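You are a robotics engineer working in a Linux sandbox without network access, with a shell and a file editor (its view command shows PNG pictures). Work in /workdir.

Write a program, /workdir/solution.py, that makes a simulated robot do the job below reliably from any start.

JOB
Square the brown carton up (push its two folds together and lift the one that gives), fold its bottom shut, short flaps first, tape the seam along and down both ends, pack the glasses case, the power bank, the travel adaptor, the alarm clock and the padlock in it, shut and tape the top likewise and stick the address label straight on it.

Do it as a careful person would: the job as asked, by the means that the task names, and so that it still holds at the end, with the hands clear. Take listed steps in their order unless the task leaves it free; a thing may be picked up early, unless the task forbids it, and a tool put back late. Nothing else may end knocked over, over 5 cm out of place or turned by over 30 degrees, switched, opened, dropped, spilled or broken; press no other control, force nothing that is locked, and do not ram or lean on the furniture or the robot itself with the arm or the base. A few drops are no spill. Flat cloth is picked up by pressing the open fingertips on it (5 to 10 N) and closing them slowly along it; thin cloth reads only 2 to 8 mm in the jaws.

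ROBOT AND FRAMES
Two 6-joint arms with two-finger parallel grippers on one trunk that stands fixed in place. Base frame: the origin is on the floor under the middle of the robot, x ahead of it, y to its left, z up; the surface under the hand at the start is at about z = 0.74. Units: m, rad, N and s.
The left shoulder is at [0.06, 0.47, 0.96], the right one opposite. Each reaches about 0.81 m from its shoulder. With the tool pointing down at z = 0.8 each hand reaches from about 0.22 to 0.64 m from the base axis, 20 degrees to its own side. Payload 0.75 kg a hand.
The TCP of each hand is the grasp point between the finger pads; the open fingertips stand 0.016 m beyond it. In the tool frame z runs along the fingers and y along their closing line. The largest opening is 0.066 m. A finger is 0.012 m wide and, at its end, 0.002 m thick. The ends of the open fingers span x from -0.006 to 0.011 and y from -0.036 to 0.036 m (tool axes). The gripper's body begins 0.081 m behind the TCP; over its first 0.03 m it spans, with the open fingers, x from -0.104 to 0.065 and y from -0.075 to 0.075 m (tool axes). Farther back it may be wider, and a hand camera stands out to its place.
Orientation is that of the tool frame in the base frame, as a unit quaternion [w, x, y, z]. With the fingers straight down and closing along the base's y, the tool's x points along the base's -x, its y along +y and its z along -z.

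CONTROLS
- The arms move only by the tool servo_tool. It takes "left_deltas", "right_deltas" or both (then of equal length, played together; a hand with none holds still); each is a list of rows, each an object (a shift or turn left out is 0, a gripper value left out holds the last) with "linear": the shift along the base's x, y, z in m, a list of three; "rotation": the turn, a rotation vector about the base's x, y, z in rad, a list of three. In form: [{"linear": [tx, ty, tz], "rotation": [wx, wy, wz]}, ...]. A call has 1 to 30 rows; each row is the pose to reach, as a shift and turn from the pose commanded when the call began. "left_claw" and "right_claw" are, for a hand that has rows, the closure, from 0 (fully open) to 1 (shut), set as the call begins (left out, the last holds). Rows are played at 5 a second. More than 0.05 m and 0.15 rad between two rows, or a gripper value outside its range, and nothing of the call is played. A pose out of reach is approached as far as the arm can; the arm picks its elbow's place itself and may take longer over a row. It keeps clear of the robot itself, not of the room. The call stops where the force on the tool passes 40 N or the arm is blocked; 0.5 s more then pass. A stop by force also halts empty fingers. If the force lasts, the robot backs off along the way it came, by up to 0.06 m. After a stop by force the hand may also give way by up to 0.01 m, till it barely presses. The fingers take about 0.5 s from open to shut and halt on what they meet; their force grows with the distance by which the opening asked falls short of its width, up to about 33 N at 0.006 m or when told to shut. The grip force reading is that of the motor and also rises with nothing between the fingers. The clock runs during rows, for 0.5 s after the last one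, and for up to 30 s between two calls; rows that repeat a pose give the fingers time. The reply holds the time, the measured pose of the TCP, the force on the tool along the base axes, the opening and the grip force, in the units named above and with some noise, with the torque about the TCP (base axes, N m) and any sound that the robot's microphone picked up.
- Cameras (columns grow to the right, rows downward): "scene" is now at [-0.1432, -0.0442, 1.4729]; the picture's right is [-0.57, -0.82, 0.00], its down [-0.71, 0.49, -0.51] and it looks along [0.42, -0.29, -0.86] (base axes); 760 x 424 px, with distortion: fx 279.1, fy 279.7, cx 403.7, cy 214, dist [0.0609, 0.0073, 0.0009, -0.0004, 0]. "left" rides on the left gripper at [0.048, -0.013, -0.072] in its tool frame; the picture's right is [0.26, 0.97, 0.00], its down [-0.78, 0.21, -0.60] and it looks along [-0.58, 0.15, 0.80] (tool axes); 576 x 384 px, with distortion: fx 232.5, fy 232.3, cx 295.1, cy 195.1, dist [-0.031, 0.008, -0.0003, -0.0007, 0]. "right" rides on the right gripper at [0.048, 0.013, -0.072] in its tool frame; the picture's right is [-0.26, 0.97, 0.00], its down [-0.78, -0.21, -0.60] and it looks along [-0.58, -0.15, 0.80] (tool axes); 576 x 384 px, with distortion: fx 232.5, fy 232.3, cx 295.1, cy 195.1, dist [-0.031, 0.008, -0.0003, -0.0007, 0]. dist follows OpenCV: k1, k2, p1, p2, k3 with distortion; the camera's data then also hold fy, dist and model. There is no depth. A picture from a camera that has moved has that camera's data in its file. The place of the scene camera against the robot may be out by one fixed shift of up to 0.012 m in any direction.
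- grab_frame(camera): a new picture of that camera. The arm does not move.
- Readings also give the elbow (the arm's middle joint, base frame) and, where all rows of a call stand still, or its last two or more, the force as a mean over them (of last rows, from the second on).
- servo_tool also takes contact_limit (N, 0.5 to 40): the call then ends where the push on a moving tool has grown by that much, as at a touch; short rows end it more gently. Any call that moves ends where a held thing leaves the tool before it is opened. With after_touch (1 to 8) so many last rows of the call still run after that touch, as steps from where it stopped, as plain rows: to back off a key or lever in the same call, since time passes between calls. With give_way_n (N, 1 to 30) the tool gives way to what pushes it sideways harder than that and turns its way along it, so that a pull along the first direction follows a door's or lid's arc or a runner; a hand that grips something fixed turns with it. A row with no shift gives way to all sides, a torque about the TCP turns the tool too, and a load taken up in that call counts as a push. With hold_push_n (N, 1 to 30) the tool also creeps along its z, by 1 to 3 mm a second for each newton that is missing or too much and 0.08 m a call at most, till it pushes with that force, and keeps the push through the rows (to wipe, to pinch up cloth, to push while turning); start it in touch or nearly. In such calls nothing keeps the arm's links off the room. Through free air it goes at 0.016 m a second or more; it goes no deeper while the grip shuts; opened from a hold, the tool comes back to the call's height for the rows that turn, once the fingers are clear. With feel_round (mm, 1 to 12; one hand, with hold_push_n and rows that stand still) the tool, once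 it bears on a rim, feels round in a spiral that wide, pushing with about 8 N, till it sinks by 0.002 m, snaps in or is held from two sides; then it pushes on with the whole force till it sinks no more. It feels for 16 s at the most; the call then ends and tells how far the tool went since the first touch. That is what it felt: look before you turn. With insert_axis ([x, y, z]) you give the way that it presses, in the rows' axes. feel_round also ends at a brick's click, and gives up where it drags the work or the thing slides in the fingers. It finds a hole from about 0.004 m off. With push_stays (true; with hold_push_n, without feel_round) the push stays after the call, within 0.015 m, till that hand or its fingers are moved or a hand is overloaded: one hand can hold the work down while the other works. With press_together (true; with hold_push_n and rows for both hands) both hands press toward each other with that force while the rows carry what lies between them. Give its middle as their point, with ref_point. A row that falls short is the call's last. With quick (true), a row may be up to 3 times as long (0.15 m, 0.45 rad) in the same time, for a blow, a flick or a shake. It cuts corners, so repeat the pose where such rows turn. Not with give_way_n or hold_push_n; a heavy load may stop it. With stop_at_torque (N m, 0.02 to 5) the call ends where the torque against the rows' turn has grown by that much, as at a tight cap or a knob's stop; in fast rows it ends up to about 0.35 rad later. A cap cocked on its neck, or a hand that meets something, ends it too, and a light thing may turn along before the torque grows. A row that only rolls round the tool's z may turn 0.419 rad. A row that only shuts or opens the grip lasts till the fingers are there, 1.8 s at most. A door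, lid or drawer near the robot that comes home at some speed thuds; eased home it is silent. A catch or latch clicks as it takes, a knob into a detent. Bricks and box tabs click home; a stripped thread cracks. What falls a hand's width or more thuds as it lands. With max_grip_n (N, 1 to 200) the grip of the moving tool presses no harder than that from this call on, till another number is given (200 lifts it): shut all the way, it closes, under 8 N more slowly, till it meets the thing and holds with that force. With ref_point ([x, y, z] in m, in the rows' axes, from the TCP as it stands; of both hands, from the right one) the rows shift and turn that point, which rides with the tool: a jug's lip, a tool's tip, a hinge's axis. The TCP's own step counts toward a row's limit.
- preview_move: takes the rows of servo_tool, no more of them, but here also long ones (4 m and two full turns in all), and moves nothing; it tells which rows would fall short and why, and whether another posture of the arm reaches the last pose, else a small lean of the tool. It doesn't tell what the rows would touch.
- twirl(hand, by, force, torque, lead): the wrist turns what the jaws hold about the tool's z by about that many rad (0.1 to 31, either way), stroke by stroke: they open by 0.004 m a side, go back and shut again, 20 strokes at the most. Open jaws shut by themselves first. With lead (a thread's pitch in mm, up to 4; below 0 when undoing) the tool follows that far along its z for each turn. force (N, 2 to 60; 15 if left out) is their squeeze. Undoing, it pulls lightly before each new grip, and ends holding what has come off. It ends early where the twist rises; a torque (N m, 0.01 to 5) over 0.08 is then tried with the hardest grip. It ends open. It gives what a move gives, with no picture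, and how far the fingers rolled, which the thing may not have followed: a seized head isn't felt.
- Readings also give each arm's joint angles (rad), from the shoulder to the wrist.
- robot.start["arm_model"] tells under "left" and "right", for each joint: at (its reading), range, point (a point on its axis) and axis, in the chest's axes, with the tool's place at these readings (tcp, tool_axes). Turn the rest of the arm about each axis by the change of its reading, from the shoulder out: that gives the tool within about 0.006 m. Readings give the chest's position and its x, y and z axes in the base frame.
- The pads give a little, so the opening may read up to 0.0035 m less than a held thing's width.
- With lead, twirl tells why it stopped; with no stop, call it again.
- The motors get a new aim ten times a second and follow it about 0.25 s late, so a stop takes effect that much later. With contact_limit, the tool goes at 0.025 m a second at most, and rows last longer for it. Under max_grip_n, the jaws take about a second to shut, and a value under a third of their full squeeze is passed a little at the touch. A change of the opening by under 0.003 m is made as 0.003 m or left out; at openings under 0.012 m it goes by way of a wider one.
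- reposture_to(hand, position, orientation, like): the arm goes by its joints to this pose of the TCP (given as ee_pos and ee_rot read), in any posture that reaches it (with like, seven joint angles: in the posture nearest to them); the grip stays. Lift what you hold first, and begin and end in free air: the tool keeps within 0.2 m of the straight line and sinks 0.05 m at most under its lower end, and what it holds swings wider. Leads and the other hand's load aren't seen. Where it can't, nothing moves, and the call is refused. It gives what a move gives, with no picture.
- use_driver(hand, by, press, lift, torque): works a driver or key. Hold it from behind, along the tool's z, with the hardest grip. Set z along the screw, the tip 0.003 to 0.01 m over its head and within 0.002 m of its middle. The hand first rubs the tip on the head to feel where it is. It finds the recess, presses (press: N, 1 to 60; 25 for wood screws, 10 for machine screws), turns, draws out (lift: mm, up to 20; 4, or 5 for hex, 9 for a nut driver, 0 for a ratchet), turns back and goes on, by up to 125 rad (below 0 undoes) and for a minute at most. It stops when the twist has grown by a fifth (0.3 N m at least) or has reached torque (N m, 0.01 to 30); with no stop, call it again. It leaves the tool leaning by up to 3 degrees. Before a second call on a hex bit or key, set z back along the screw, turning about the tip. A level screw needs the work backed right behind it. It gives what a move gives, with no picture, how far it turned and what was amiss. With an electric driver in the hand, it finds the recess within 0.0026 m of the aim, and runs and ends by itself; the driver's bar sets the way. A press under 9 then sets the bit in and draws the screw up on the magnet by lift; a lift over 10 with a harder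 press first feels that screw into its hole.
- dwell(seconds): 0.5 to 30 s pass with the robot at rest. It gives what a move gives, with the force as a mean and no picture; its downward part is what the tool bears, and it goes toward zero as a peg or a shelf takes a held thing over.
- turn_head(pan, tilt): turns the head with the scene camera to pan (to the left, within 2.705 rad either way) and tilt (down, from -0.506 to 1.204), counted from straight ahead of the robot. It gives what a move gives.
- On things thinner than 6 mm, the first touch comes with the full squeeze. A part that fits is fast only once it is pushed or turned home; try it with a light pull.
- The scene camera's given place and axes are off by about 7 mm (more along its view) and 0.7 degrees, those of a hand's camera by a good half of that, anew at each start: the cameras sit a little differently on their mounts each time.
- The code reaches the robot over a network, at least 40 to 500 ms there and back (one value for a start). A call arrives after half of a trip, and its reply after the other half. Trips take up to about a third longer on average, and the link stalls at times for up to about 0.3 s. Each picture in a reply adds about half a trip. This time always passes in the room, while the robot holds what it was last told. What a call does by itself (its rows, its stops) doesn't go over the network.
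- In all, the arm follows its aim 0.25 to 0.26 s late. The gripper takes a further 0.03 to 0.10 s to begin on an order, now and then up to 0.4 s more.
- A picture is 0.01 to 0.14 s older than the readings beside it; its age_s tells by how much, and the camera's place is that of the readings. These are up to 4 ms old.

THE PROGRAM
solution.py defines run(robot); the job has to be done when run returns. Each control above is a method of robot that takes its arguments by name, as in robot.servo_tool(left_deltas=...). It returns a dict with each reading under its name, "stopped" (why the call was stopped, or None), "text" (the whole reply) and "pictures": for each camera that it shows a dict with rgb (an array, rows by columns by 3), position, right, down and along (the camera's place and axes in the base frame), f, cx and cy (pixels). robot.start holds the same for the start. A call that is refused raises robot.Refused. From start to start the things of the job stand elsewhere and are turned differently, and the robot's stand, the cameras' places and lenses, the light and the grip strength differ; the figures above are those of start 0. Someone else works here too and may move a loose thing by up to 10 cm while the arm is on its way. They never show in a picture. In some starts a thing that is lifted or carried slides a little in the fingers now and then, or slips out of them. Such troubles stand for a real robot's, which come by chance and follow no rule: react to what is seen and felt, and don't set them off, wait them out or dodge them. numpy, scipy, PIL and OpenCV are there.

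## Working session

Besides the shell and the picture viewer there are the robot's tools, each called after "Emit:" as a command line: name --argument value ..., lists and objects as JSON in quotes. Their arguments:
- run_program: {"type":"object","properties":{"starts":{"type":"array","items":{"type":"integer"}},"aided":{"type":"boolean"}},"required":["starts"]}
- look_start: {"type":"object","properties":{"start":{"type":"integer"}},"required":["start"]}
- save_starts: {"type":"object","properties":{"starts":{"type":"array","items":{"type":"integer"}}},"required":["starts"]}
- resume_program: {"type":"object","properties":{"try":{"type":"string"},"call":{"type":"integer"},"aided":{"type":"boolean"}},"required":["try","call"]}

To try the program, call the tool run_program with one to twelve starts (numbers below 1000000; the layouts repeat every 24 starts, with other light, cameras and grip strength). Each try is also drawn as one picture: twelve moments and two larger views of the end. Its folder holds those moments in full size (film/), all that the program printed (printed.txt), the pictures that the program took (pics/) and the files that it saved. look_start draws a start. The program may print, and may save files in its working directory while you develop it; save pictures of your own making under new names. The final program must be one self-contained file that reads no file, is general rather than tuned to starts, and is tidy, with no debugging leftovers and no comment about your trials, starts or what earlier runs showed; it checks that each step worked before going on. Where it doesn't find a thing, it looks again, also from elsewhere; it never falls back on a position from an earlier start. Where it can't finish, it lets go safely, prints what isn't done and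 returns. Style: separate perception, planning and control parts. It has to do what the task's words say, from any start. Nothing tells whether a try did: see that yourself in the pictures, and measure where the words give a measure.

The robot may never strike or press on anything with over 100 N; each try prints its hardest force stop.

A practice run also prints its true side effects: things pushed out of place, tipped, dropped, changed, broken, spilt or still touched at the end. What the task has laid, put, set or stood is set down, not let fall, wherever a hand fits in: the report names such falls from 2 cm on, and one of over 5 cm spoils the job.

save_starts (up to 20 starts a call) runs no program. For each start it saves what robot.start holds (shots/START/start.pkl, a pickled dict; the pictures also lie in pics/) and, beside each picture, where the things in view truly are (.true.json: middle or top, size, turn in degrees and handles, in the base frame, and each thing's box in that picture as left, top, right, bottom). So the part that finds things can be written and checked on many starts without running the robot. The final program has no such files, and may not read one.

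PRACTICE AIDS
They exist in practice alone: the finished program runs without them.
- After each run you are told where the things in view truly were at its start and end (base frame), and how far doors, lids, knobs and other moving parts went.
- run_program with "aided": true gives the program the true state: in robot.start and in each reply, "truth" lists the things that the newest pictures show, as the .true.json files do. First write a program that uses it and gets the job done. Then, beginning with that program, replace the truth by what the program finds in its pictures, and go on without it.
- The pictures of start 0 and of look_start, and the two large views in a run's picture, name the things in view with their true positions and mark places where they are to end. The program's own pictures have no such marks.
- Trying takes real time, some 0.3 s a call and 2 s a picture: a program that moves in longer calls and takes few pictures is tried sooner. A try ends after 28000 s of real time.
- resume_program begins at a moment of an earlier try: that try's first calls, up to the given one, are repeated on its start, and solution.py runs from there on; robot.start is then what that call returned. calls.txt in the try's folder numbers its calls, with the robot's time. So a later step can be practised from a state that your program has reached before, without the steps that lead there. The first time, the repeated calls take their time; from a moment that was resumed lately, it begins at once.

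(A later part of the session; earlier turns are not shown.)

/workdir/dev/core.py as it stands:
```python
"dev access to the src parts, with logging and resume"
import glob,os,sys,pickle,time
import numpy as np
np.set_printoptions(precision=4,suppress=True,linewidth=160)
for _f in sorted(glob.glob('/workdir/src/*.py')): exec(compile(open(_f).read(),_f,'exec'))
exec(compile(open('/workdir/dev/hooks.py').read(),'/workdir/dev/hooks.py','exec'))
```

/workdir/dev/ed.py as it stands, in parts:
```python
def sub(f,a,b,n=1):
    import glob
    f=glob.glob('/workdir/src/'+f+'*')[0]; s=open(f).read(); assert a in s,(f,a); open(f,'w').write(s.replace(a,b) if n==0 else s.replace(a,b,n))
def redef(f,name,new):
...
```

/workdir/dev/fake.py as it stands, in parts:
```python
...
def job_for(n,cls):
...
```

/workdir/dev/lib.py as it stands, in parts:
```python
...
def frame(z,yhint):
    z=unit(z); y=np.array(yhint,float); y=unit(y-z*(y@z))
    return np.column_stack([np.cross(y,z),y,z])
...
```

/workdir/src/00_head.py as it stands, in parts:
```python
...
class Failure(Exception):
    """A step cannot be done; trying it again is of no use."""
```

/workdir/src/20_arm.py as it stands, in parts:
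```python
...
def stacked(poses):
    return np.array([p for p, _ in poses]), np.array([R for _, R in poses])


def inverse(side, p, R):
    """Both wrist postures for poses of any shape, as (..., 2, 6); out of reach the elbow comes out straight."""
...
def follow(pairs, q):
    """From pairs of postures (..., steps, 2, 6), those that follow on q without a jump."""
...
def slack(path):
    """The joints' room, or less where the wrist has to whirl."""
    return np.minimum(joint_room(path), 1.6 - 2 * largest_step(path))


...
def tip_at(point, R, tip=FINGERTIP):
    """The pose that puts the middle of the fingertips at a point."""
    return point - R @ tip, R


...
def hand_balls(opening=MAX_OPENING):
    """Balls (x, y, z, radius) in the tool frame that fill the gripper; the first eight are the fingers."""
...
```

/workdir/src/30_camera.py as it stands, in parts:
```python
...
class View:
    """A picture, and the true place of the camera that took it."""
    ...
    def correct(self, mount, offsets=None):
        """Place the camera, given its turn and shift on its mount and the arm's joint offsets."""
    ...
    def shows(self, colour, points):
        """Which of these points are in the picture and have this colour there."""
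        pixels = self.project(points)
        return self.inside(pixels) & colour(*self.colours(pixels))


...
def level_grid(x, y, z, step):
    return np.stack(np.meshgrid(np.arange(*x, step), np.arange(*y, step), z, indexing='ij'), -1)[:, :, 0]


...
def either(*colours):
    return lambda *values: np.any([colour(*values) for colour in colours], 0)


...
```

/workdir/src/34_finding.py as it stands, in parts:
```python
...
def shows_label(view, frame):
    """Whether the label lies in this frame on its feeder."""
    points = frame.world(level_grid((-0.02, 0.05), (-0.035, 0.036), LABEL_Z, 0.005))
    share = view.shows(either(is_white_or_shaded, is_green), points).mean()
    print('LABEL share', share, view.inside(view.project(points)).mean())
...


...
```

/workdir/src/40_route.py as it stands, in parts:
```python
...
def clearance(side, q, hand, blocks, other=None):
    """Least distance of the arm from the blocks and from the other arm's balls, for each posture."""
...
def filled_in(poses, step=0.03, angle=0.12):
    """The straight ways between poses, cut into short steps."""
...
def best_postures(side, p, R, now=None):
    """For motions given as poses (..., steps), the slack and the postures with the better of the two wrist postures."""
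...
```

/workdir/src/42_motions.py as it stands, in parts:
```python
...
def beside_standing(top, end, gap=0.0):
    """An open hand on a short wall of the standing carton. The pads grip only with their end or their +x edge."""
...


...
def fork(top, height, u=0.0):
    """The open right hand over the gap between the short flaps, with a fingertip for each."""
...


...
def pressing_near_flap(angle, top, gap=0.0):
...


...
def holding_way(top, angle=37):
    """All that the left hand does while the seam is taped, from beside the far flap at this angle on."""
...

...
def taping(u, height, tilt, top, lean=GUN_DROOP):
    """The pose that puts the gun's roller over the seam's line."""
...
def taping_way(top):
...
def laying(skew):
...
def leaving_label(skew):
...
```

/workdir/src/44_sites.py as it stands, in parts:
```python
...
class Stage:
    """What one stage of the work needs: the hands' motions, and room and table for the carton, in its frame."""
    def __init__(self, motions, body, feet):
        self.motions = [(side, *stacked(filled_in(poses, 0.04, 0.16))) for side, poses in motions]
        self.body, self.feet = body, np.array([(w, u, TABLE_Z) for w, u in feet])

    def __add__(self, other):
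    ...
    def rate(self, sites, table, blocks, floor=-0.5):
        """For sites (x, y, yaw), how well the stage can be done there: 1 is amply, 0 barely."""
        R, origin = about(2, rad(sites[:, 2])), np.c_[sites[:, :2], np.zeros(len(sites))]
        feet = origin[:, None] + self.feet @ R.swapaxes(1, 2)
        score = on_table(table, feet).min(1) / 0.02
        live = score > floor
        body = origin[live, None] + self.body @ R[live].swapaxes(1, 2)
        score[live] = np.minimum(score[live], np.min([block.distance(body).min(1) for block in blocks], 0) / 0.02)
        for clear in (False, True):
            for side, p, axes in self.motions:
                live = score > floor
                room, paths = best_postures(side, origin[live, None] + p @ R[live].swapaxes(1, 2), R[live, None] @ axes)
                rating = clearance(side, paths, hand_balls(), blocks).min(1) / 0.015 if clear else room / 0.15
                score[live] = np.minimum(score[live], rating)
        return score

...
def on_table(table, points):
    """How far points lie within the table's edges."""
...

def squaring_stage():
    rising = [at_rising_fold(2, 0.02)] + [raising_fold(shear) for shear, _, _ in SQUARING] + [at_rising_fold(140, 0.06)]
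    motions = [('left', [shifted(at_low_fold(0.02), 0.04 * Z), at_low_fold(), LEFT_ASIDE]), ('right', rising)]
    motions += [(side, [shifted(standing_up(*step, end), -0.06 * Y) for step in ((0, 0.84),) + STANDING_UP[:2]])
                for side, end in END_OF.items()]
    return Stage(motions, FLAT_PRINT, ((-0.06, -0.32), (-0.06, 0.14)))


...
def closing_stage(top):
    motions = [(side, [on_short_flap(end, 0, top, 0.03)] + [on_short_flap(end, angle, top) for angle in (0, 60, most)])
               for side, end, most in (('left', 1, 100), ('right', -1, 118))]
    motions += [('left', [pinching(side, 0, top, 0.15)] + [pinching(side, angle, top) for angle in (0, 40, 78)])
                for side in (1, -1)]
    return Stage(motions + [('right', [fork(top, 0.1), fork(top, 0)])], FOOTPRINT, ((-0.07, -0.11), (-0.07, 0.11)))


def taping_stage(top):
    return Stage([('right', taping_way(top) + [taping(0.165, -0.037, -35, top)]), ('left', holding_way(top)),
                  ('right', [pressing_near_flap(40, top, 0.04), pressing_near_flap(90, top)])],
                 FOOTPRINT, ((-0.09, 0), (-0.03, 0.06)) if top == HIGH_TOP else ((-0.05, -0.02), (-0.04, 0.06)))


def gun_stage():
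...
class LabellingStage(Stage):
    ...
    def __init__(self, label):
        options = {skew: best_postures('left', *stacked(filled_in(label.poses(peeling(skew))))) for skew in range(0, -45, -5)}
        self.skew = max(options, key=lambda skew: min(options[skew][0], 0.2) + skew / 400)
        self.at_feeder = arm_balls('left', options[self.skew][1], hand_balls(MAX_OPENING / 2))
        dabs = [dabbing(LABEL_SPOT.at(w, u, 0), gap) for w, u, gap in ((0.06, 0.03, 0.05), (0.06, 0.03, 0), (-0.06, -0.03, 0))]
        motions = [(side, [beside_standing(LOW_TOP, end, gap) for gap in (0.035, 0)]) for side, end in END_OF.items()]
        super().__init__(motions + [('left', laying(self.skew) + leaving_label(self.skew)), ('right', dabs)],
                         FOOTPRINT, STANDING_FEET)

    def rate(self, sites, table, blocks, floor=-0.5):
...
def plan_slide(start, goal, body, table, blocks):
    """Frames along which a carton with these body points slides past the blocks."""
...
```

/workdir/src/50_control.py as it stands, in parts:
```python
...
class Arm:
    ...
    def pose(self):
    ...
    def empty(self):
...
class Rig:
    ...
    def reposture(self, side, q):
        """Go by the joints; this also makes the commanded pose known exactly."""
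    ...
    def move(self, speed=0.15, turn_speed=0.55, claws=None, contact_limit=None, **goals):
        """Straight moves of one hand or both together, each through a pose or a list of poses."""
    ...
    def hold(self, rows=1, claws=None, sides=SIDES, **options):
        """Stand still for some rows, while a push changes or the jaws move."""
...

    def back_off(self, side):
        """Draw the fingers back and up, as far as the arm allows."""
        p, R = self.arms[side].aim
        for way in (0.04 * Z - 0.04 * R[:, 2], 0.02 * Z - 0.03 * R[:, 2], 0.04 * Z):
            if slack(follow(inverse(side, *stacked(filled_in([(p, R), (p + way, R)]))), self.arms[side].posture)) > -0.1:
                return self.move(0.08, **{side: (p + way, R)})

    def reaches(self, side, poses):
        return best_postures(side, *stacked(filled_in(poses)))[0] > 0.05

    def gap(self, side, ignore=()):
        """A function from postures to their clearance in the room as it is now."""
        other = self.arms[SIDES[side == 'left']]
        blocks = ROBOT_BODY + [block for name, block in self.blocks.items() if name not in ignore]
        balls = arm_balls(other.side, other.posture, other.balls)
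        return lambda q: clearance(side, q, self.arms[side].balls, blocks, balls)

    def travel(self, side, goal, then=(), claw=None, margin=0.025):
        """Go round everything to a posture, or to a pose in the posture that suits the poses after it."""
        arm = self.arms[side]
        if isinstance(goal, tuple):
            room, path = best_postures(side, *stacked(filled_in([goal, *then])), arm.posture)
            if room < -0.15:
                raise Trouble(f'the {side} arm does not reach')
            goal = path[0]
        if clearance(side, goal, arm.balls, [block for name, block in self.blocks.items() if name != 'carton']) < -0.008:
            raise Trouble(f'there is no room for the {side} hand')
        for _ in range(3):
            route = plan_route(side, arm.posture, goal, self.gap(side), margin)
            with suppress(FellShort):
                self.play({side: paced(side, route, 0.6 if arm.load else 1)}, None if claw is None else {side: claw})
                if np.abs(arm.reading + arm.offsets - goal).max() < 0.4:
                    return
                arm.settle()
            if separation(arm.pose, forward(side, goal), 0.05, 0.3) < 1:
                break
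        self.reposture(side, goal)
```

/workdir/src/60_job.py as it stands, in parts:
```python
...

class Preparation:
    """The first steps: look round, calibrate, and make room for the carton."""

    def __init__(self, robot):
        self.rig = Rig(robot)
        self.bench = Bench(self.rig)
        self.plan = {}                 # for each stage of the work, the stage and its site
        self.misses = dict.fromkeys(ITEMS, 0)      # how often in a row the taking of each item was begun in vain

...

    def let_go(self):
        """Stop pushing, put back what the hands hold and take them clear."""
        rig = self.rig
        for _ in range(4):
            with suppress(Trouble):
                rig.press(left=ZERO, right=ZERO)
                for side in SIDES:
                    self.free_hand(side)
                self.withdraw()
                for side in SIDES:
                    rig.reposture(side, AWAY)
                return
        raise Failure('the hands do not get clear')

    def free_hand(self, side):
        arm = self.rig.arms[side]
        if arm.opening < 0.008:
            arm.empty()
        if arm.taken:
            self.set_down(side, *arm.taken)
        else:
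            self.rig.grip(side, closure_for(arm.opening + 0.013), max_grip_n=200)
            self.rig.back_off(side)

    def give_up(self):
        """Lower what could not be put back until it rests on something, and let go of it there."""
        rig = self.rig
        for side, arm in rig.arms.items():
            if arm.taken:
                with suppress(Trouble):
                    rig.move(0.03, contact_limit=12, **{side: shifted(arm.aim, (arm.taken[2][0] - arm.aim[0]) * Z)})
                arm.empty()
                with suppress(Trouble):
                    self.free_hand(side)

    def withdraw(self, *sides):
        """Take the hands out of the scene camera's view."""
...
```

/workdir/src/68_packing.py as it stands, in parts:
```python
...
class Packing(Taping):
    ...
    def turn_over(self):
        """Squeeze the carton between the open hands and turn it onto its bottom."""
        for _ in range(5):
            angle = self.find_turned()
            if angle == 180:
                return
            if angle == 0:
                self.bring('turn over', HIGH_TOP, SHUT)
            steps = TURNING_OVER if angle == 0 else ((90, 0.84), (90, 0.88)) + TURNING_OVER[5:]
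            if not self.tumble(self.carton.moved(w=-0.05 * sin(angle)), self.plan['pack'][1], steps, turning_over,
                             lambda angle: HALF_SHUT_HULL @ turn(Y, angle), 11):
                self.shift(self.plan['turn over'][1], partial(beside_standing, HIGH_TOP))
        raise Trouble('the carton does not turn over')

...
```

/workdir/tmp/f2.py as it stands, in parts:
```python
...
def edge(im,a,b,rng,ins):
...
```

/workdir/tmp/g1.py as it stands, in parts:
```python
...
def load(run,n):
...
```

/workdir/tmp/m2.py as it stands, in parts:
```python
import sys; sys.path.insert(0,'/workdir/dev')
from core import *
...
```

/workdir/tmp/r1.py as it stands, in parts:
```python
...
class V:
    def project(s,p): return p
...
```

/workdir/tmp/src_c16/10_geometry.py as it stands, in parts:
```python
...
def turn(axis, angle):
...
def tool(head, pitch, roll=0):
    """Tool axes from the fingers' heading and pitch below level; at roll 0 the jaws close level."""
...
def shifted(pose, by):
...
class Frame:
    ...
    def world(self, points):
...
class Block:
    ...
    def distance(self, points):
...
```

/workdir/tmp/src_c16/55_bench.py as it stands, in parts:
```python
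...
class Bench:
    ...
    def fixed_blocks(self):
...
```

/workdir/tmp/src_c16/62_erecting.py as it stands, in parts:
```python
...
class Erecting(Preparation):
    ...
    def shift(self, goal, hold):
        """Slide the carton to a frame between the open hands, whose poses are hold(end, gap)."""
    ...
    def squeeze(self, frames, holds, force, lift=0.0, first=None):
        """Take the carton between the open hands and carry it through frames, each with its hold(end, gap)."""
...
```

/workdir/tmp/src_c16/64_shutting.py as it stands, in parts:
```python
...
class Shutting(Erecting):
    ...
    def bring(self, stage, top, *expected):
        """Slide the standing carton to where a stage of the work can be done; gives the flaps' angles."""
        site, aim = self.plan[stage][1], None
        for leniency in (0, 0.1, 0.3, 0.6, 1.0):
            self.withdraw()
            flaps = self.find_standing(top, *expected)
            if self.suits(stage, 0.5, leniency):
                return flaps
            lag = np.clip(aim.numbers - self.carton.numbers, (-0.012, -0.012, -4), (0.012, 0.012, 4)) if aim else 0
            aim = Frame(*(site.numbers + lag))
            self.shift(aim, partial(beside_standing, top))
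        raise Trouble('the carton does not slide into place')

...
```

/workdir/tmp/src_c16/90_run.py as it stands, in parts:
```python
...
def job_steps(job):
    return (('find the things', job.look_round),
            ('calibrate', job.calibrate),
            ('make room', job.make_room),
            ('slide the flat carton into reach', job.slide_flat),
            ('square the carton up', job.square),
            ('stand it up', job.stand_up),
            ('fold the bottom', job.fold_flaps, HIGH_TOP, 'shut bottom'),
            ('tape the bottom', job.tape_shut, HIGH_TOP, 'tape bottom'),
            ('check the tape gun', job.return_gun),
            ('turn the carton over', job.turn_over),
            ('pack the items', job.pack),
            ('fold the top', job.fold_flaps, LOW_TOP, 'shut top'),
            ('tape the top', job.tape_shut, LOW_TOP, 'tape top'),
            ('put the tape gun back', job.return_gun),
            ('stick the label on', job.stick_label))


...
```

```bash
cd /workdir && cp -r src tmp/src_c17 && cat dev/ed.py && python3 - <<'E'
import sys; sys.path.insert(0,'/workdir/dev')
from ed import *
redef('42','beside_standing','''def beside_standing(top, end, gap=0.0, raised=False):
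    """An open hand on a short wall of the standing carton; the left one lies level unless it is raised.

    The pads grip only with their end or their +x edge.
    """
    depth, R = (0.025, turn(Y, -15) @ tool(-90 * end, 46, 180)) if raised or end < 0 else (0.02, tool(-90, 0))
    return tip_at(vec(0, end * (HALF_U + BOARD / 2 + gap), top - depth), R)
''')
sub('44','''def squaring_stage():''','''def sliding_stage(hold):
    return Stage([(side, [hold(end, gap) for gap in (0.035, 0)]) for side, end in END_OF.items()], FOOTPRINT, ())


def squaring_stage():''')
sub('44','''    return Stage(motions + [('right', [fork(top, 0.1), fork(top, 0)])], FOOTPRINT, ((-0.07, -0.11), (-0.07, 0.11)))
''','''    motions += [('right', [fork(top, 0.1), fork(top, 0)])]
    return Stage(motions, FOOTPRINT, ((-0.07, -0.11), (-0.07, 0.11))) + sliding_stage(partial(beside_standing, top))
''')
redef('44','taping_stage','''def taping_stage(top):
    motions = [('right', taping_way(top) + [taping(0.165, -0.037, -35, top)]), ('left', holding_way(top)),
               ('right', [pressing_near_flap(40, top, 0.04), pressing_near_flap(90, top)])]
    feet = ((-0.09, 0), (-0.03, 0.06)) if top == HIGH_TOP else ((-0.05, -0.02), (-0.04, 0.06))
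    return Stage(motions, FOOTPRINT, feet) + sliding_stage(partial(beside_standing, top))
''')
sub('44','''        motions = [(side, [beside_standing(LOW_TOP, end, gap) for gap in (0.035, 0)]) for side, end in END_OF.items()]
        super().__init__(motions + [('left', laying(self.skew) + leaving_label(self.skew)), ('right', dabs)],
                         FOOTPRINT, STANDING_FEET)
''','''        super().__init__([('left', laying(self.skew) + leaving_label(self.skew)), ('right', dabs)], FOOTPRINT, STANDING_FEET)
        self.motions += sliding_stage(partial(beside_standing, LOW_TOP, raised=True)).motions
''')
sub('44','''        self.body, self.feet = body, np.array([(w, u, TABLE_Z) for w, u in feet])
''','''        self.body, self.feet = body, np.array([(w, u, TABLE_Z) for w, u in feet]).reshape(-1, 3)
''')
sub('44','''on_table(table, feet).min(1) / 0.02''','''on_table(table, feet).min(1, initial=1) / 0.02''')
E
cat > tmp/m3.py <<'E'
import sys; sys.path.insert(0,'/workdir/dev')
from fake import *
core.print=lambda *a,**k:None
for n in map(int,sys.argv[1:]):
    j=job_for(n,Labelling); fx=j.bench.fixed_blocks(); t=j.bench.table
    out=[]
    for k,top in (('shut top',LOW_TOP),('tape top',LOW_TOP),('label',LOW_TOP)):
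        st,site=j.plan[k]
        out.append('(%.2f,%.2f,%d) %.1f/%.1f/%.1f'%(*site.numbers,*[s.rate(site.numbers[None],t,fx,-9)[0] for s in (st,sliding_stage(partial(beside_standing,top)),sliding_stage(partial(beside_standing,top,raised=True)))]))
    print(n,' '.join(out),j.plan['label'][0].skew,{k:round(float(st.rate(site.numbers[None],t,fx,-9)[0]),1) for k,(st,site) in j.plan.items() if st.rate(site.numbers[None],t,fx,-9)[0]<0.8},flush=True)
E
dev/build dev >/dev/null; python3 tmp/m3.py 0 1 2 3 4 5 6 7 8 9 10 11 > tmp/o1.txt & python3 tmp/m3.py 12 13 14 15 16 17 18 19 20 21 22 23 > tmp/o2.txt; wait; cat tmp/o1.txt tmp/o2.txt
```

```text
def sub(f,a,b,n=1):
    import glob
    f=glob.glob('/workdir/src/'+f+'*')[0]; s=open(f).read(); assert a in s,(f,a); open(f,'w').write(s.replace(a,b) if n==0 else s.replace(a,b,n))
def redef(f,name,new):
    "replace a top-level def/class or a method"
    import glob,re
    f=glob.glob('/workdir/src/'+f+'*')[0]; L=open(f).read().split('\n')
    i=[k for k,l in enumerate(L) if re.match(r'\s*(def|class) '+name+r'\b',l)][0]; ind=len(L[i])-len(L[i].lstrip()); j=i+1
    while j<len(L) and (not L[j].strip() or len(L[j])-len(L[j].lstrip())>ind): j+=1
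    while not L[j-1].strip(): j-=1
    if not new:
        while j<len(L) and not L[j].strip(): j+=1
    open(f,'w').write('\n'.join(L[:i]+(new.strip('\n').split('\n') if new else [])+L[j:]))
0 (0.38,-0.25,14) 1.4/1.4/1.2 (0.38,-0.25,22) 0.9/1.3/2.3 (0.37,-0.24,2) 2.2/1.2/2.9 0 {}
1 (0.38,-0.25,14) 1.4/1.4/1.2 (0.39,-0.27,22) 0.9/1.3/2.3 (0.37,-0.25,26) 1.0/-1.0/1.4 -20 {}
2 (0.43,-0.24,18) 1.3/1.3/1.2 (0.39,-0.27,22) 1.1/1.3/2.4 (0.41,-0.21,6) 1.9/1.4/3.1 0 {}
3 (0.43,-0.24,18) 1.3/1.3/1.2 (0.39,-0.27,22) 1.1/1.3/2.4 (0.44,-0.22,42) 0.6/-2.1/0.7 -35 {'label': 0.6}
4 (0.39,-0.25,14) 1.4/1.4/0.7 (0.39,-0.27,22) 1.1/1.3/2.4 (0.37,-0.22,2) 2.2/1.4/3.1 -5 {}
5 (0.39,-0.25,14) 1.4/1.4/0.7 (0.39,-0.27,22) 1.1/1.3/2.4 (0.37,-0.25,26) 1.0/-1.0/1.4 -20 {}
6 (0.39,-0.25,14) 1.4/1.4/0.7 (0.39,-0.27,22) 1.1/1.3/1.5 (0.39,-0.21,26) 1.7/0.4/2.2 -25 {}
7 (0.43,-0.24,18) 1.3/1.3/1.2 (0.39,-0.27,22) 1.1/1.3/2.4 (0.45,-0.19,30) 1.9/1.8/2.7 -15 {}
8 (0.39,-0.25,14) 1.4/1.4/0.7 (0.39,-0.27,22) 1.1/1.3/2.0 (0.37,-0.24,2) 2.2/1.2/2.9 0 {}
9 (0.43,-0.24,18) 1.3/1.3/1.2 (0.39,-0.27,22) 1.1/1.3/2.4 (0.41,-0.21,6) 1.9/1.4/3.1 0 {}
10 (0.43,-0.24,18) 1.3/1.3/1.2 (0.39,-0.27,22) 1.1/1.3/2.4 (0.41,-0.21,6) 1.9/1.4/3.1 0 {}
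11 (0.48,-0.19,18) 1.4/1.4/2.1 (0.44,-0.24,26) 1.0/1.4/1.7 (0.47,-0.18,10) 1.9/1.3/1.9 0 {'tape bottom': 0.6}
12 (0.43,-0.24,18) 1.3/1.3/1.2 (0.39,-0.27,22) 1.1/1.3/2.4 (0.44,-0.21,42) 0.8/-2.1/1.3 -40 {'label': 0.8}
13 (0.39,-0.25,14) 1.4/1.4/0.7 (0.39,-0.27,22) 1.1/1.3/2.4 (0.37,-0.22,2) 2.2/1.4/2.5 -5 {}
14 (0.43,-0.24,18) 1.1/1.1/1.1 (0.39,-0.27,22) 1.1/1.1/1.1 (0.41,-0.21,6) 1.9/1.4/3.0 0 {}
15 (0.39,-0.25,14) 1.4/1.4/0.7 (0.39,-0.27,22) 1.1/1.3/2.4 (0.37,-0.24,2) 2.2/1.2/2.9 0 {}
16 (0.43,-0.24,18) 1.3/1.3/1.2 (0.39,-0.27,22) 1.1/1.1/1.1 (0.41,-0.21,6) 1.9/1.4/3.1 0 {}
17 (0.43,-0.24,18) 1.3/1.3/1.2 (0.39,-0.27,22) 1.1/1.3/1.6 (0.41,-0.21,6) 1.9/1.4/3.1 0 {}
18 (0.44,-0.19,22) 1.6/1.6/1.6 (0.39,-0.27,22) 0.9/1.3/2.4 (0.41,-0.21,6) 1.9/0.4/2.8 0 {}
19 (0.39,-0.25,14) 1.4/1.4/0.7 (0.39,-0.27,22) 1.1/1.3/2.4 (0.37,-0.21,2) 2.2/1.5/2.8 -10 {}
20 (0.43,-0.24,18) 1.3/1.3/1.2 (0.39,-0.27,22) 1.1/1.3/1.4 (0.41,-0.21,6) 1.9/1.4/3.1 0 {}
21 (0.39,-0.25,14) 1.4/1.4/0.7 (0.39,-0.27,22) 1.1/1.3/2.4 (0.37,-0.24,2) 2.2/1.2/2.9 0 {}
22 (0.39,-0.25,14) 1.4/1.4/0.7 (0.39,-0.27,22) 1.1/1.3/2.4 (0.37,-0.24,2) 2.2/1.2/2.9 0 {}
23 (0.39,-0.25,14) 1.4/1.4/0.7 (0.39,-0.27,22) 1.1/1.3/2.4 (0.39,-0.21,30) 1.3/-1.2/1.4 -40 {}
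```

```bash
cd /workdir && cat src/00_head.py; grep -n "def shows_label" -A14 src/34_finding.py; grep -h -B1 -A1 "LABEL share\|^PRE" runs/118_*/log.txt | cut -c1-140; grep -n "_peel" -A8 dev/hooks.py | head -30; ls runs/118_start12/my | tail -8
```

```text
"""Erect, pack, tape and label a carton with two arms.

Parts, in order: geometry, arm model, perception, planning, control, the job's steps.
Lengths are in m, forces in N; angles are in degrees, except joint angles and rotation vectors (rad).
"""
from collections import namedtuple
from contextlib import suppress
from functools import partial
from itertools import product

import cv2
import numpy as np
from scipy.ndimage import minimum_filter
from scipy.sparse.csgraph import dijkstra
from scipy.spatial import ConvexHull, KDTree
from scipy.spatial.transform import Rotation

SIDES = ('left', 'right')
TABLE_Z = 0.74


class Trouble(Exception):
    """A step did not go as it should."""


class Failure(Exception):
    """A step cannot be done; trying it again is of no use."""


168:def shows_label(view, frame):
169-    """Whether the label lies in this frame on its feeder."""
170-    points = frame.world(level_grid((-0.02, 0.05), (-0.035, 0.036), LABEL_Z, 0.005))
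171-    share = view.shows(either(is_white_or_shaded, is_green), points).mean()
172-    print('LABEL share', share, view.inside(view.project(points)).mean())
173-    return share > 2
174-
175-
176-def find_card(view, table, label):
177-    """A block round the card that stands at the back of the table, or None."""
178-    feeder = label.world(brick((-0.08, 0.09), (-0.07, 0.07), (TABLE_Z, LABEL_Z + 0.01)))
179-    for points in patches(view, is_white, TABLE_Z, (0.6, 1.0, table[2] + 0.1, table[3] - 0.1), closing=0.02)[:1]:
180-        points = points[np.isinf(entry_depth(feeder, view.position, points - view.position))]
181-        if len(points) > 1000:
182-            corners = points[ConvexHull(points[:, :2]).vertices]
[910 t=1832] l p=[ 0.557 -0.032  0.946] e=[ 2  3 -2] re=[0 0 0] f=[ 1 -2 -7] op=0.0
LABEL share 0.0 1.0
[912 t=1836] l p=[ 0.364 -0.168  0.971] e=[2 1 3] re=[0 0 0] f=[-10  13   2] op=0.0
--
[779 t=1808] l p=[0.583 0.087 0.948] e=[ 1  2 -2] re=[0 0 0] f=[ 1 -1 -6] op=0.0
LABEL share 0.0 1.0
[781 t=1813] l p=[ 0.361 -0.163  0.972] e=[-3  0  3] re=[0 0 0] f=[-8 11  3] op=0.0
--
[907 t=1809] l p=[0.542 0.084 0.949] e=[ 1  1 -1] re=[0 0 0] f=[ 0  0 -8] op=0.0
LABEL share 0.0 1.0
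[909 t=1814] l p=[ 0.354 -0.173  0.97 ] e=[1 2 1] re=[0 0 0] f=[-8 11  3] op=0.0
153:def _peel(s,skew):
154-    if not hasattr(s.rig.robot,'FAKE') and getattr(Dev,'prepeel',1):
155-        s.rig.travel('left',s.bench.places['label'].poses(peeling(skew))[-1],claw=1); print('PRE',Dev.n+1,end=' '); shows_label(s.bench.look('left'),s.bench.places['label'])
156-    return _pl(s,skew)
157:Labelling.peel=_peel
922_scene.pkl
922_scene.png
923_scene.pkl
923_scene.png
969_scene.pkl
969_scene.png
970_scene.pkl
970_scene.png
```

```bash
cd /workdir && grep -H "PRE" runs/118_*/log.txt | cut -c1-140; for s in 12 16 2; do ls runs/118_start$s/my | grep left.png | tail -2; done; sed -n 140,175p dev/hooks.py
```

```text
648_left.png
911_left.png
523_left.png
780_left.png
584_left.png
908_left.png
def _stick(s,line,place,tries):
    n=Dev.n; r=_st(s,line,place,tries)
    if Dev.n-n>1 or r is None: print('STUCK',round(place[0],3),round(place[1],3),f'x{Dev.n-n}','' if r else 'NO')
    return r
Taping.stick=_stick
_fb=Taping.find_bare
def _bare(s,top):
    r=_fb(s,top); print('BARE',r); return r
Taping.find_bare=_bare
_pp=plan_push
def plan_push(name,f,*a):
    r=_pp(name,f,*a); print('PUSH',Dev.n,name,f,round(a[-1]-0.4,1),r and (r[0],(r[1][2][0]-r[1][1][0]).round(3))); return r
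_pl=Labelling.peel
def _peel(s,skew):
    if not hasattr(s.rig.robot,'FAKE') and getattr(Dev,'prepeel',1):
        s.rig.travel('left',s.bench.places['label'].poses(peeling(skew))[-1],claw=1); print('PRE',Dev.n+1,end=' '); shows_label(s.bench.look('left'),s.bench.places['label'])
    return _pl(s,skew)
Labelling.peel=_peel
```

```bash
cd /workdir && sed -i "s/if not hasattr(s.rig.robot,'FAKE') and getattr/if type(s.rig.robot).__name__!='FR' and getattr/" dev/hooks.py && python3 - <<'E'
import sys; sys.path.insert(0,'/workdir/dev')
from core import *
ims=[]
for s,n in ((12,911),(16,780),(2,908)):
    f=f'/workdir/runs/118_start{s}/my/{n}_left.pkl'
    d=pickle.load(open(f,'rb')); arms={}
    for k,e in d['arms'].items(): a=Arm(k); a.__dict__.update(e); arms[k]=a
    im=cv2.imread(f[:-3]+'png'); v=View(dict(d['pic'],rgb=im[:,:,::-1]),arms['left']).correct(arms['left'].mount,arms['left'].offsets)
    fs=sorted(glob.glob(f'/workdir/runs/118_start{s}/st/*.pk'),key=lambda x:int(x.split('/')[-1][:-3])); j=pickle.load(open([x for x in fs if int(x.split('/')[-1][:-3])<=n][-1],'rb'))[0]
    for p in v.project(j.bench.places['label'].world(level_grid((-0.02, 0.05), (-0.035, 0.036), LABEL_Z, 0.01))): cv2.circle(im,tuple(int(x) for x in p),1,(0,0,255),-1)
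    ims.append(im)
cv2.imwrite('/workdir/tmp/v.png',np.hstack(ims))
E
```

```text
Traceback (most recent call last):
  File "<stdin>", line 10, in <module>
  File "<stdin>", line 10, in <genexpr>
TypeError: only length-1 arrays can be converted to Python scalars
```

View /workdir/tmp/v.png

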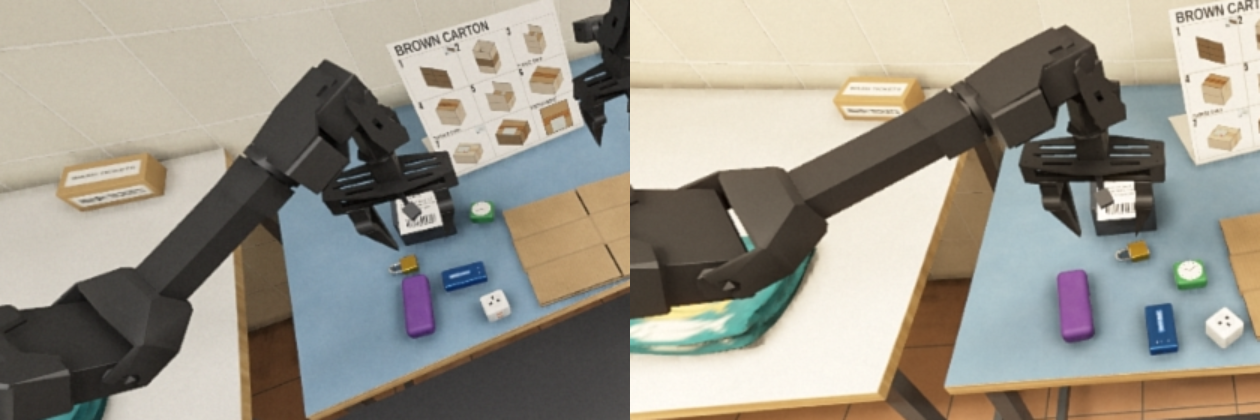

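```bash
cd /workdir && cat > tmp/m4.py <<'E'
import sys; sys.path.insert(0,'/workdir/dev')
from core import *
ims=[]
for a in sys.argv[1:]:
    run,n=a.split(':'); n=int(n)
    f=f'/workdir/runs/{run}/my/{n}_left.pkl'
    d=pickle.load(open(f,'rb')); arms={}
    for k,e in d['arms'].items(): a=Arm(k); a.__dict__.update(e); arms[k]=a
    im=cv2.imread(f[:-3]+'png'); v=View(dict(d['pic'],rgb=im[:,:,::-1]),arms['left']).correct(arms['left'].mount,arms['left'].offsets)
    fs=sorted(glob.glob(f'/workdir/runs/{run}/st/*.pk'),key=lambda x:int(x.split('/')[-1][:-3])); j=pickle.load(open([x for x in fs if int(x.split('/')[-1][:-3])<=n][-1],'rb'))[0]
    for p in v.project(j.bench.places['label'].world(level_grid((-0.02, 0.05), (-0.035, 0.036), LABEL_Z, 0.01))).reshape(-1,2): cv2.circle(im,tuple(int(x) for x in p),1,(0,0,255),-1)
    ims.append(im)
cv2.imwrite('/workdir/tmp/v.png',np.hstack(ims))
E
python3 tmp/m4.py 118_start12:911 118_start16:780 118_start2:908
```

```text
(no output)
```

View /workdir/tmp/v.png

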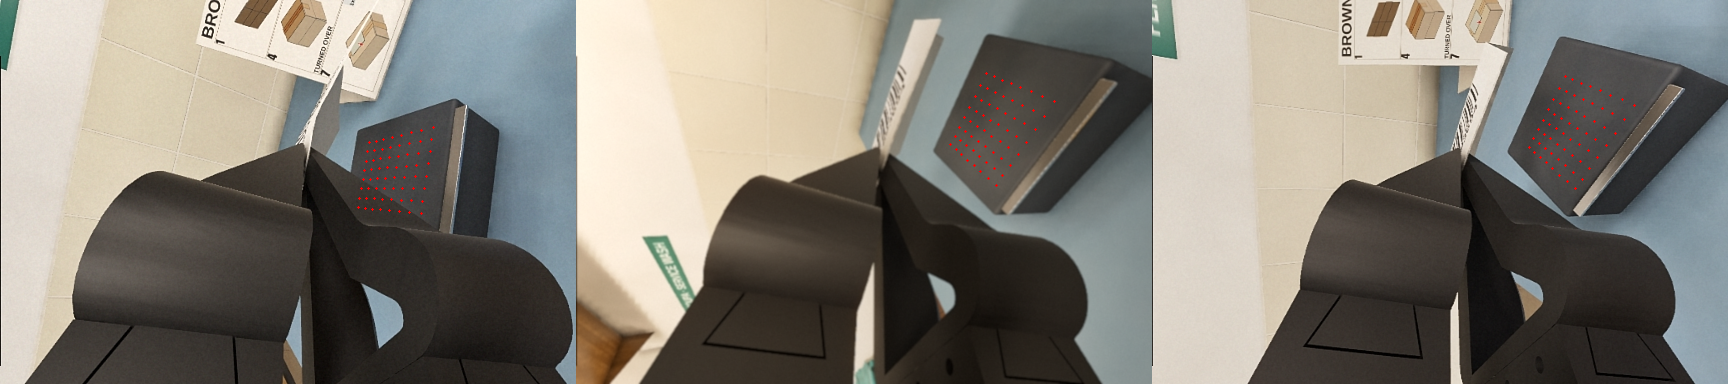

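```bash
cd /workdir && python3 - <<'E'
import sys; sys.path.insert(0,'/workdir/dev')
from ed import *
redef('34','shows_label','''def shows_label(view, frame):
    """Whether the label lies in this frame on its feeder."""
    points = frame.world(level_grid((-0.02, 0.05), (-0.035, 0.036), LABEL_Z, 0.005))
    return view.shows(either(is_white_or_shaded, is_green), points).mean() > 0.3
''')
redef('62','shift','''    def shift(self, goal, *holds):
        """Slide the carton to a frame between the open hands, with the first hold(end, gap) that has room for it."""
        table, blocks = self.bench.table, self.bench.fixed_blocks()
        frames = plan_slide(self.carton, goal, FOOTPRINT, table, blocks)
        sites = np.array([frame.numbers for frame in frames])
        hold = max(holds, key=lambda hold: min(sliding_stage(hold).rate(sites, table, blocks, -9).min(), 0.6))
        self.squeeze(frames, [hold] * len(frames), 7)
''')
sub('64','''self.shift(aim, partial(beside_standing, top))''','''self.shift(aim, partial(beside_standing, top), partial(beside_standing, top, raised=True))''')
sub('44','''for side, end in END_OF.items()], FOOTPRINT, ())''','''for side, end in END_OF.items()], FOOTPRINT[:0], ())''')
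sub('44','''block.distance(body).min(1) for block''','''block.distance(body).min(1, initial=1) for block''')
redef('50','back_off','''    def back_off(self, side):
        """Draw the fingers back and up, as far as the arm and the robot's body allow."""
        arm = self.arms[side]
        p, R = arm.aim
        for way in (0.04 * Z - 0.04 * R[:, 2], 0.02 * Z - 0.03 * R[:, 2], 0.04 * Z):
            path = follow(inverse(side, *stacked(filled_in([(p, R), (p + way, R)], 0.01))), arm.posture)
            gaps = clearance(side, path, arm.balls, ROBOT_BODY)
            if slack(path) > -0.1 and gaps.min() > min(0, gaps[0] - 0.001):
                return self.move(0.08, **{side: (p + way, R)})
''')
sub('50','''        if clearance(side, goal, arm.balls, [block for name, block in self.blocks.items() if name != 'carton']) < -0.008:
''','''        if self.gap(side, 'carton')(goal) < -0.008:
''')
sub('50','''    def gap(self, side, ignore=()):''','''    def gap(self, side, *ignored):''')
sub('50','''if name not in ignore]''','''if name not in ignored]''')
redef('60','let_go','''    def let_go(self):
        """Stop pushing, put back what the hands hold and take them clear."""
        for _ in range(4):
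            succeeds(self.rig.press, left=ZERO, right=ZERO)
            free = [side for side in SIDES if succeeds(self.free_hand, side)]
            if [side for side in free if succeeds(self.park, side)] == list(SIDES):
                return
        raise Failure('the hands do not get clear')

    def park(self, side):
        self.withdraw(side)
        self.rig.reposture(side, AWAY)
''')
sub('60','''            self.rig.back_off(side)
''','''            succeeds(self.rig.back_off, side)
''')
redef('60','give_up','''    def give_up(self):
        """Lower what could not be put back until it rests on something, and let go of it there."""
        for side, arm in self.rig.arms.items():
            if arm.taken:
                succeeds(self.rig.move, 0.03, contact_limit=12, **{side: shifted(arm.aim, (arm.taken[2][0] - arm.aim[0]) * Z)})
                arm.empty()
        with suppress(Failure):
            self.let_go()
''')
sub('60','''class Preparation:''','''def succeeds(step, *arguments, **options):
    with suppress(Trouble):
        step(*arguments, **options)
        return True
    return False


class Preparation:''')
E
grep -n "\.gap('\|\.gap(side\|\.reaches(" src/*.py; sed -n 126,139p dev/hooks.py
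```

```text
src/50_control.py:218:        if self.gap(side, 'carton')(goal) < -0.008:
src/50_control.py:221:            route = plan_route(side, arm.posture, goal, self.gap(side), margin)
src/66_taping.py:40:        for posture in plan_swing(self.rig.right.posture, goal, self.rig.gap('right')):
    except Exception: print('FAILED',Dev.n,''.join(traceback.format_exc().splitlines(True)[-12:]))

_lg=Preparation.let_go
def _let(s):
    import traceback
    e=sys.exc_info()
    if e[0]: print('WHERE',Dev.n,e[0].__name__,' '.join(f'{f.name}:{f.lineno}' for f in traceback.extract_tb(e[2]) if '/src/' in f.filename))
    return _lg(s)
Preparation.let_go=_let
_si=Taping.sight
def _sight(s,top):
    r=_si(s,top); print('SIGHT',s.carton,((r.frame.origin-s.carton.origin)@s.carton.R*1000).round()[:2],round((r.top-top)*1000)); return r
Taping.sight=_sight
_st=Taping.stick
```

```bash
cd /workdir && python3 - <<'E'
import sys; sys.path.insert(0,'/workdir/dev')
from ed import *
sub('50','''        if self.gap(side, 'carton')(goal) < -0.008:
''','''        blocks = ROBOT_BODY + [block for name, block in self.blocks.items() if name != 'carton']
        if clearance(side, goal, arm.balls, blocks) < -0.008:
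''')
sub('50','''    def gap(self, side, *ignored):''','''    def gap(self, side):''')
sub('50','''        blocks = ROBOT_BODY + [block for name, block in self.blocks.items() if name not in ignored]
''','''        blocks = ROBOT_BODY + list(self.blocks.values())
''')
redef('50','reaches','')
sub('90','''            ('put the tape gun back', job.return_gun),
            ('stick the label on', job.stick_label))''','''            ('stick the label on', job.stick_label),
            ('put the tape gun back', job.return_gun))''')
E
dev/build dev >/dev/null; python3 tmp/r1.py 0 1 3 5 8 > tmp/o1.txt 2>&1 & python3 tmp/r1.py 12 18 23 11 6 > tmp/o2.txt 2>&1; wait; cat tmp/o1.txt tmp/o2.txt | cut -c1-500; cat dev/build
```

```text
== 0 {} case:r75/0>(0.26,-0.70) bank:r90/0>(0.28,-0.88) cloc:r90/0>(0.38,-0.94) adap:r90/0>(0.28,-0.96) padl:r90/-12>(0.40,0.04) | padl:l90/0>(0.38,0.00) cpu 54
== 1 {} case:l90/0>(0.44,0.08) cloc:r90/0>(0.26,-0.72) bank:r90/0>(0.28,-0.92) adap:r90/0>(0.26,-0.80) padl:r60/-12>(0.26,0.06) | case:l90/0>(0.36,0.02) cpu 58
== 3 {} bank:l90/0>(0.44,0.10) case:r75/0>(0.44,-0.90) adap:r60/0>(0.48,0.00) cloc:r90/0>(0.40,-0.08) cloc:l120/0>(0.40,0.18) | bank:l90/0>(0.38,0.00) adap:l120/0>(0.44,-0.04) cloc:l90/0>(0.36,0.02) padl:l45/0>(0.46,-0.06) cpu 58
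== 5 {} case:l90/0>(0.40,0.14) bank:r90/0>(0.28,-0.94) cloc:r90/0>(0.38,-0.94) adap:r90/0>(0.26,-0.74) padl:r75/0>(0.28,0.06) | case:l90/0>(0.36,0.02) cpu 46
== 8 {} adap:r90/0>(0.30,-0.60) cloc:r105/0>(0.30,-0.76) case:l90/0o>(0.38,0.24) padl:l45/-12>(0.56,0.32) PUSH powe ease -1.7 ('left', array([-0.13,  0.01,  0.  ])) bank:l90/0>(0.44,0.06) | case:l90/0>(0.32,0.04) bank:l90/0>(0.38,0.00) padl:l105/0>(0.38,0.00) cpu 54
== 12 {} case:r75/0>(0.40,-0.90) adap:r90/0>(0.34,-0.74) bank:r60/0>(0.46,0.04) | bank:l60/0>(0.40,-0.02) cloc:l45/-12>(0.44,-0.04) padl:l90/0>(0.36,0.02) cpu 38
== 18 {} case:l90/0>(0.42,0.22) bank:r75/0>(0.38,-0.74) adap:r90/0>(0.36,-0.66) cloc:r105/0>(0.50,-0.76) PUSH padl ease -3.5 ('right', array([-0.1 , -0.03,  0.  ])) padl:r90/12>(0.42,-0.82) | case:l90/0>(0.36,0.02) 
   !! stick the label on the left arm does not reach ['bring:27', 'shift:104', 'squeeze:111'] cpu 63
== 23 {} bank:r75/0>(0.32,-0.68) padl:r90/0>(0.30,-0.90) cloc:r90/0>(0.32,-0.98) adap:r75/0>(0.46,0.00) | case:l90/0>(0.36,0.02) adap:r75/0>(0.44,-0.04) cpu 47
== 11 {} adap:l105/0>(0.52,0.12) PUSH padl ease 0.1 None padl:l120/-12>(0.40,0.26) | case:None cloc:l90/0>(0.42,0.08) case:None padl:l105/0>(0.42,-0.02) case:None bank:None cloc:r45/0>(0.44,-0.42) case:None case:None bank:l90/0>(0.42,0.08) case:None bank:r45/0>(0.44,-0.44) case:None case:None adap:l105/0>(0.44,0.06) case:None adap:r120/0>(0.44,-0.42) case:None case:None padl:r105/0>(0.42,-0.46) case:None case:None case:l90/0o>(0.44,0.02) case:r60/0>(0.46,-0.44) cpu 101
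== 6 {} bank:l90/0>(0.48,0.14) cloc:r45/0>(0.32,-0.72) adap:r90/0>(0.42,-0.76) | case:l90/0>(0.34,0.02) bank:l90/0>(0.38,0.00) padl:l75/0>(0.38,0.00) cpu 38
#!/bin/bash
# dev/build : the final program ; dev/build dev : the dev script
cd /workdir
if [ "$1" = dev ]; then printf "import sys; sys.path.insert(0,'/workdir/dev')\nfrom core import *\ndef run(robot): whole(robot${2:+,$2})\n" > solution.py
else python3 - <<'P'
import glob
open('solution.py','w').write('\n\n\n'.join(open(f).read().strip('\n') for f in sorted(glob.glob('src/*.py')))+'\n')
P
fi
```

```bash
cd /workdir && cat > tmp/m5.py <<'E'
import sys; sys.path.insert(0,'/workdir/dev')
from fake import *
core.print=lambda *a,**k:None
V=[('flat',0.02,tool(-90,0))]+[(f'{a},{p}',0.025,turn(Y,a)@tool(-90,p,180)) for a,p in ((-15,46),(15,46),(15,35),(-15,35),(25,40),(-25,40))]
print([v[0] for v in V])
for n in range(24):
    j=job_for(n,Labelling); fx=j.bench.fixed_blocks(); t=j.bench.table
    frames=plan_slide(j.plan['tape top'][1],j.plan['label'][1],FOOTPRINT,t,fx); out=[]
    for nm,depth,R in V:
        h=lambda g:tip_at(vec(0,HALF_U+BOARD/2+g,LOW_TOP-depth),R)
        room,path=best_postures('left',*stacked(filled_in([frames[0].pose(h(0.035))]+[f.pose(h(0)) for f in frames]+[frames[-1].pose(h(0.035))])))
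        out.append('%5.1f/%4.1f'%(room/0.15,clearance('left',path,hand_balls(),fx).min()/0.015))
    print(n,' '.join(out),flush=True)
E
python3 tmp/m5.py
```

```text
['flat', '-15,46', '15,46', '15,35', '-15,35', '25,40', '-25,40']
0   1.2/ 1.3 -26.2/ 2.3   2.0/ 2.3   2.1/ 2.1 -25.0/ 1.6   1.7/ 1.4 -25.2/ 1.0
1   1.3/-1.0   2.4/ 1.4   2.3/ 2.2   2.4/ 1.7   2.5/ 0.4   2.2/ 2.0   2.4/-0.1
2   1.3/ 1.9 -26.3/ 2.8   2.2/ 3.3   2.4/ 3.2 -24.7/ 2.2   1.9/ 2.4 -26.1/ 1.6
3   1.3/-2.1   2.2/ 1.3 -27.9/ 2.0 -24.9/ 1.5   2.3/ 1.5   2.2/ 1.8   2.0/ 1.1
4   1.3/ 1.9 -25.9/ 2.8   2.2/ 3.4   2.4/ 3.4 -24.9/ 2.2   1.9/ 3.3 -26.8/ 1.6
5   1.3/-1.0   2.4/ 1.4   2.3/ 2.2   2.4/ 1.7   2.5/ 0.4   2.2/ 2.0   2.4/-0.1
6   1.3/ 0.4   2.4/ 2.2   2.3/ 3.5   2.4/ 3.0   2.5/ 1.4   2.2/ 3.3   2.4/ 0.8
7   1.3/ 1.9   2.4/ 2.8   2.3/ 3.6   2.4/ 3.7   2.5/ 2.2   2.2/ 3.6   2.4/ 1.6
8   1.2/ 1.9 -26.7/ 2.8   2.0/ 3.4   2.1/ 3.4 -24.0/ 2.2   1.7/ 3.3 -25.9/ 1.6
9   1.3/ 1.9 -26.3/ 2.8   2.2/ 3.3   2.4/ 3.3 -24.7/ 2.2   1.9/ 3.3 -26.1/ 1.6
10   1.3/ 1.9 -26.3/ 2.8   2.2/ 3.3   2.4/ 3.3 -24.7/ 2.2   1.9/ 3.3 -26.1/ 1.6
11   1.3/ 3.3 -26.2/ 3.5   2.1/ 3.3   2.2/ 3.3 -24.8/ 3.5   1.8/ 3.3 -26.5/ 3.5
12   1.3/-2.1   2.4/ 1.3 -27.4/ 2.0 -27.6/ 1.5   2.5/ 1.5   2.2/ 1.8   2.3/ 1.1
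13   1.3/ 1.9 -25.9/ 2.8   2.2/ 3.4   2.4/ 3.4 -24.9/ 2.2   1.9/ 3.1 -26.8/ 1.6
14   1.3/ 1.9 -26.3/ 2.8   2.2/ 3.3   2.4/ 3.3 -24.7/ 2.2   1.9/ 3.3 -26.1/ 1.6
15   1.2/ 1.9 -26.7/ 2.8   2.0/ 3.4   2.1/ 3.4 -24.0/ 2.2   1.7/ 3.3 -25.9/ 1.6
16   1.3/ 1.9 -26.3/ 2.8   2.2/ 3.3   2.4/ 3.3 -24.7/ 2.2   1.9/ 3.3 -26.1/ 1.6
17   1.3/ 1.9 -26.3/ 2.8   2.2/ 3.3   2.4/ 3.3 -24.7/ 2.2   1.9/ 3.3 -26.1/ 1.6
18   1.3/ 0.4 -26.3/ 2.8   2.2/ 1.1   2.4/ 0.8 -24.7/ 2.2   1.9/ 0.3 -26.1/ 1.6
19   1.3/ 1.9 -24.9/ 2.8   2.3/ 3.4   2.4/ 3.4 -25.6/ 2.2   2.2/ 2.7 -27.6/ 1.6
20   1.3/ 1.9 -26.3/ 2.8   2.2/ 3.3   2.4/ 3.3 -24.7/ 2.2   1.9/ 3.3 -26.1/ 1.6
21   1.2/ 1.9 -26.7/ 2.8   2.0/ 3.4   2.1/ 3.4 -24.0/ 2.2   1.7/ 3.3 -25.9/ 1.6
22   1.2/ 1.9 -26.7/ 2.8   2.0/ 3.4   2.1/ 3.4 -24.0/ 2.2   1.7/ 3.3 -25.9/ 1.6
23   1.3/-1.2   2.4/ 1.4   2.3/ 2.3   2.4/ 1.7   2.5/ 0.7   2.2/ 2.1   2.4/ 0.1
```

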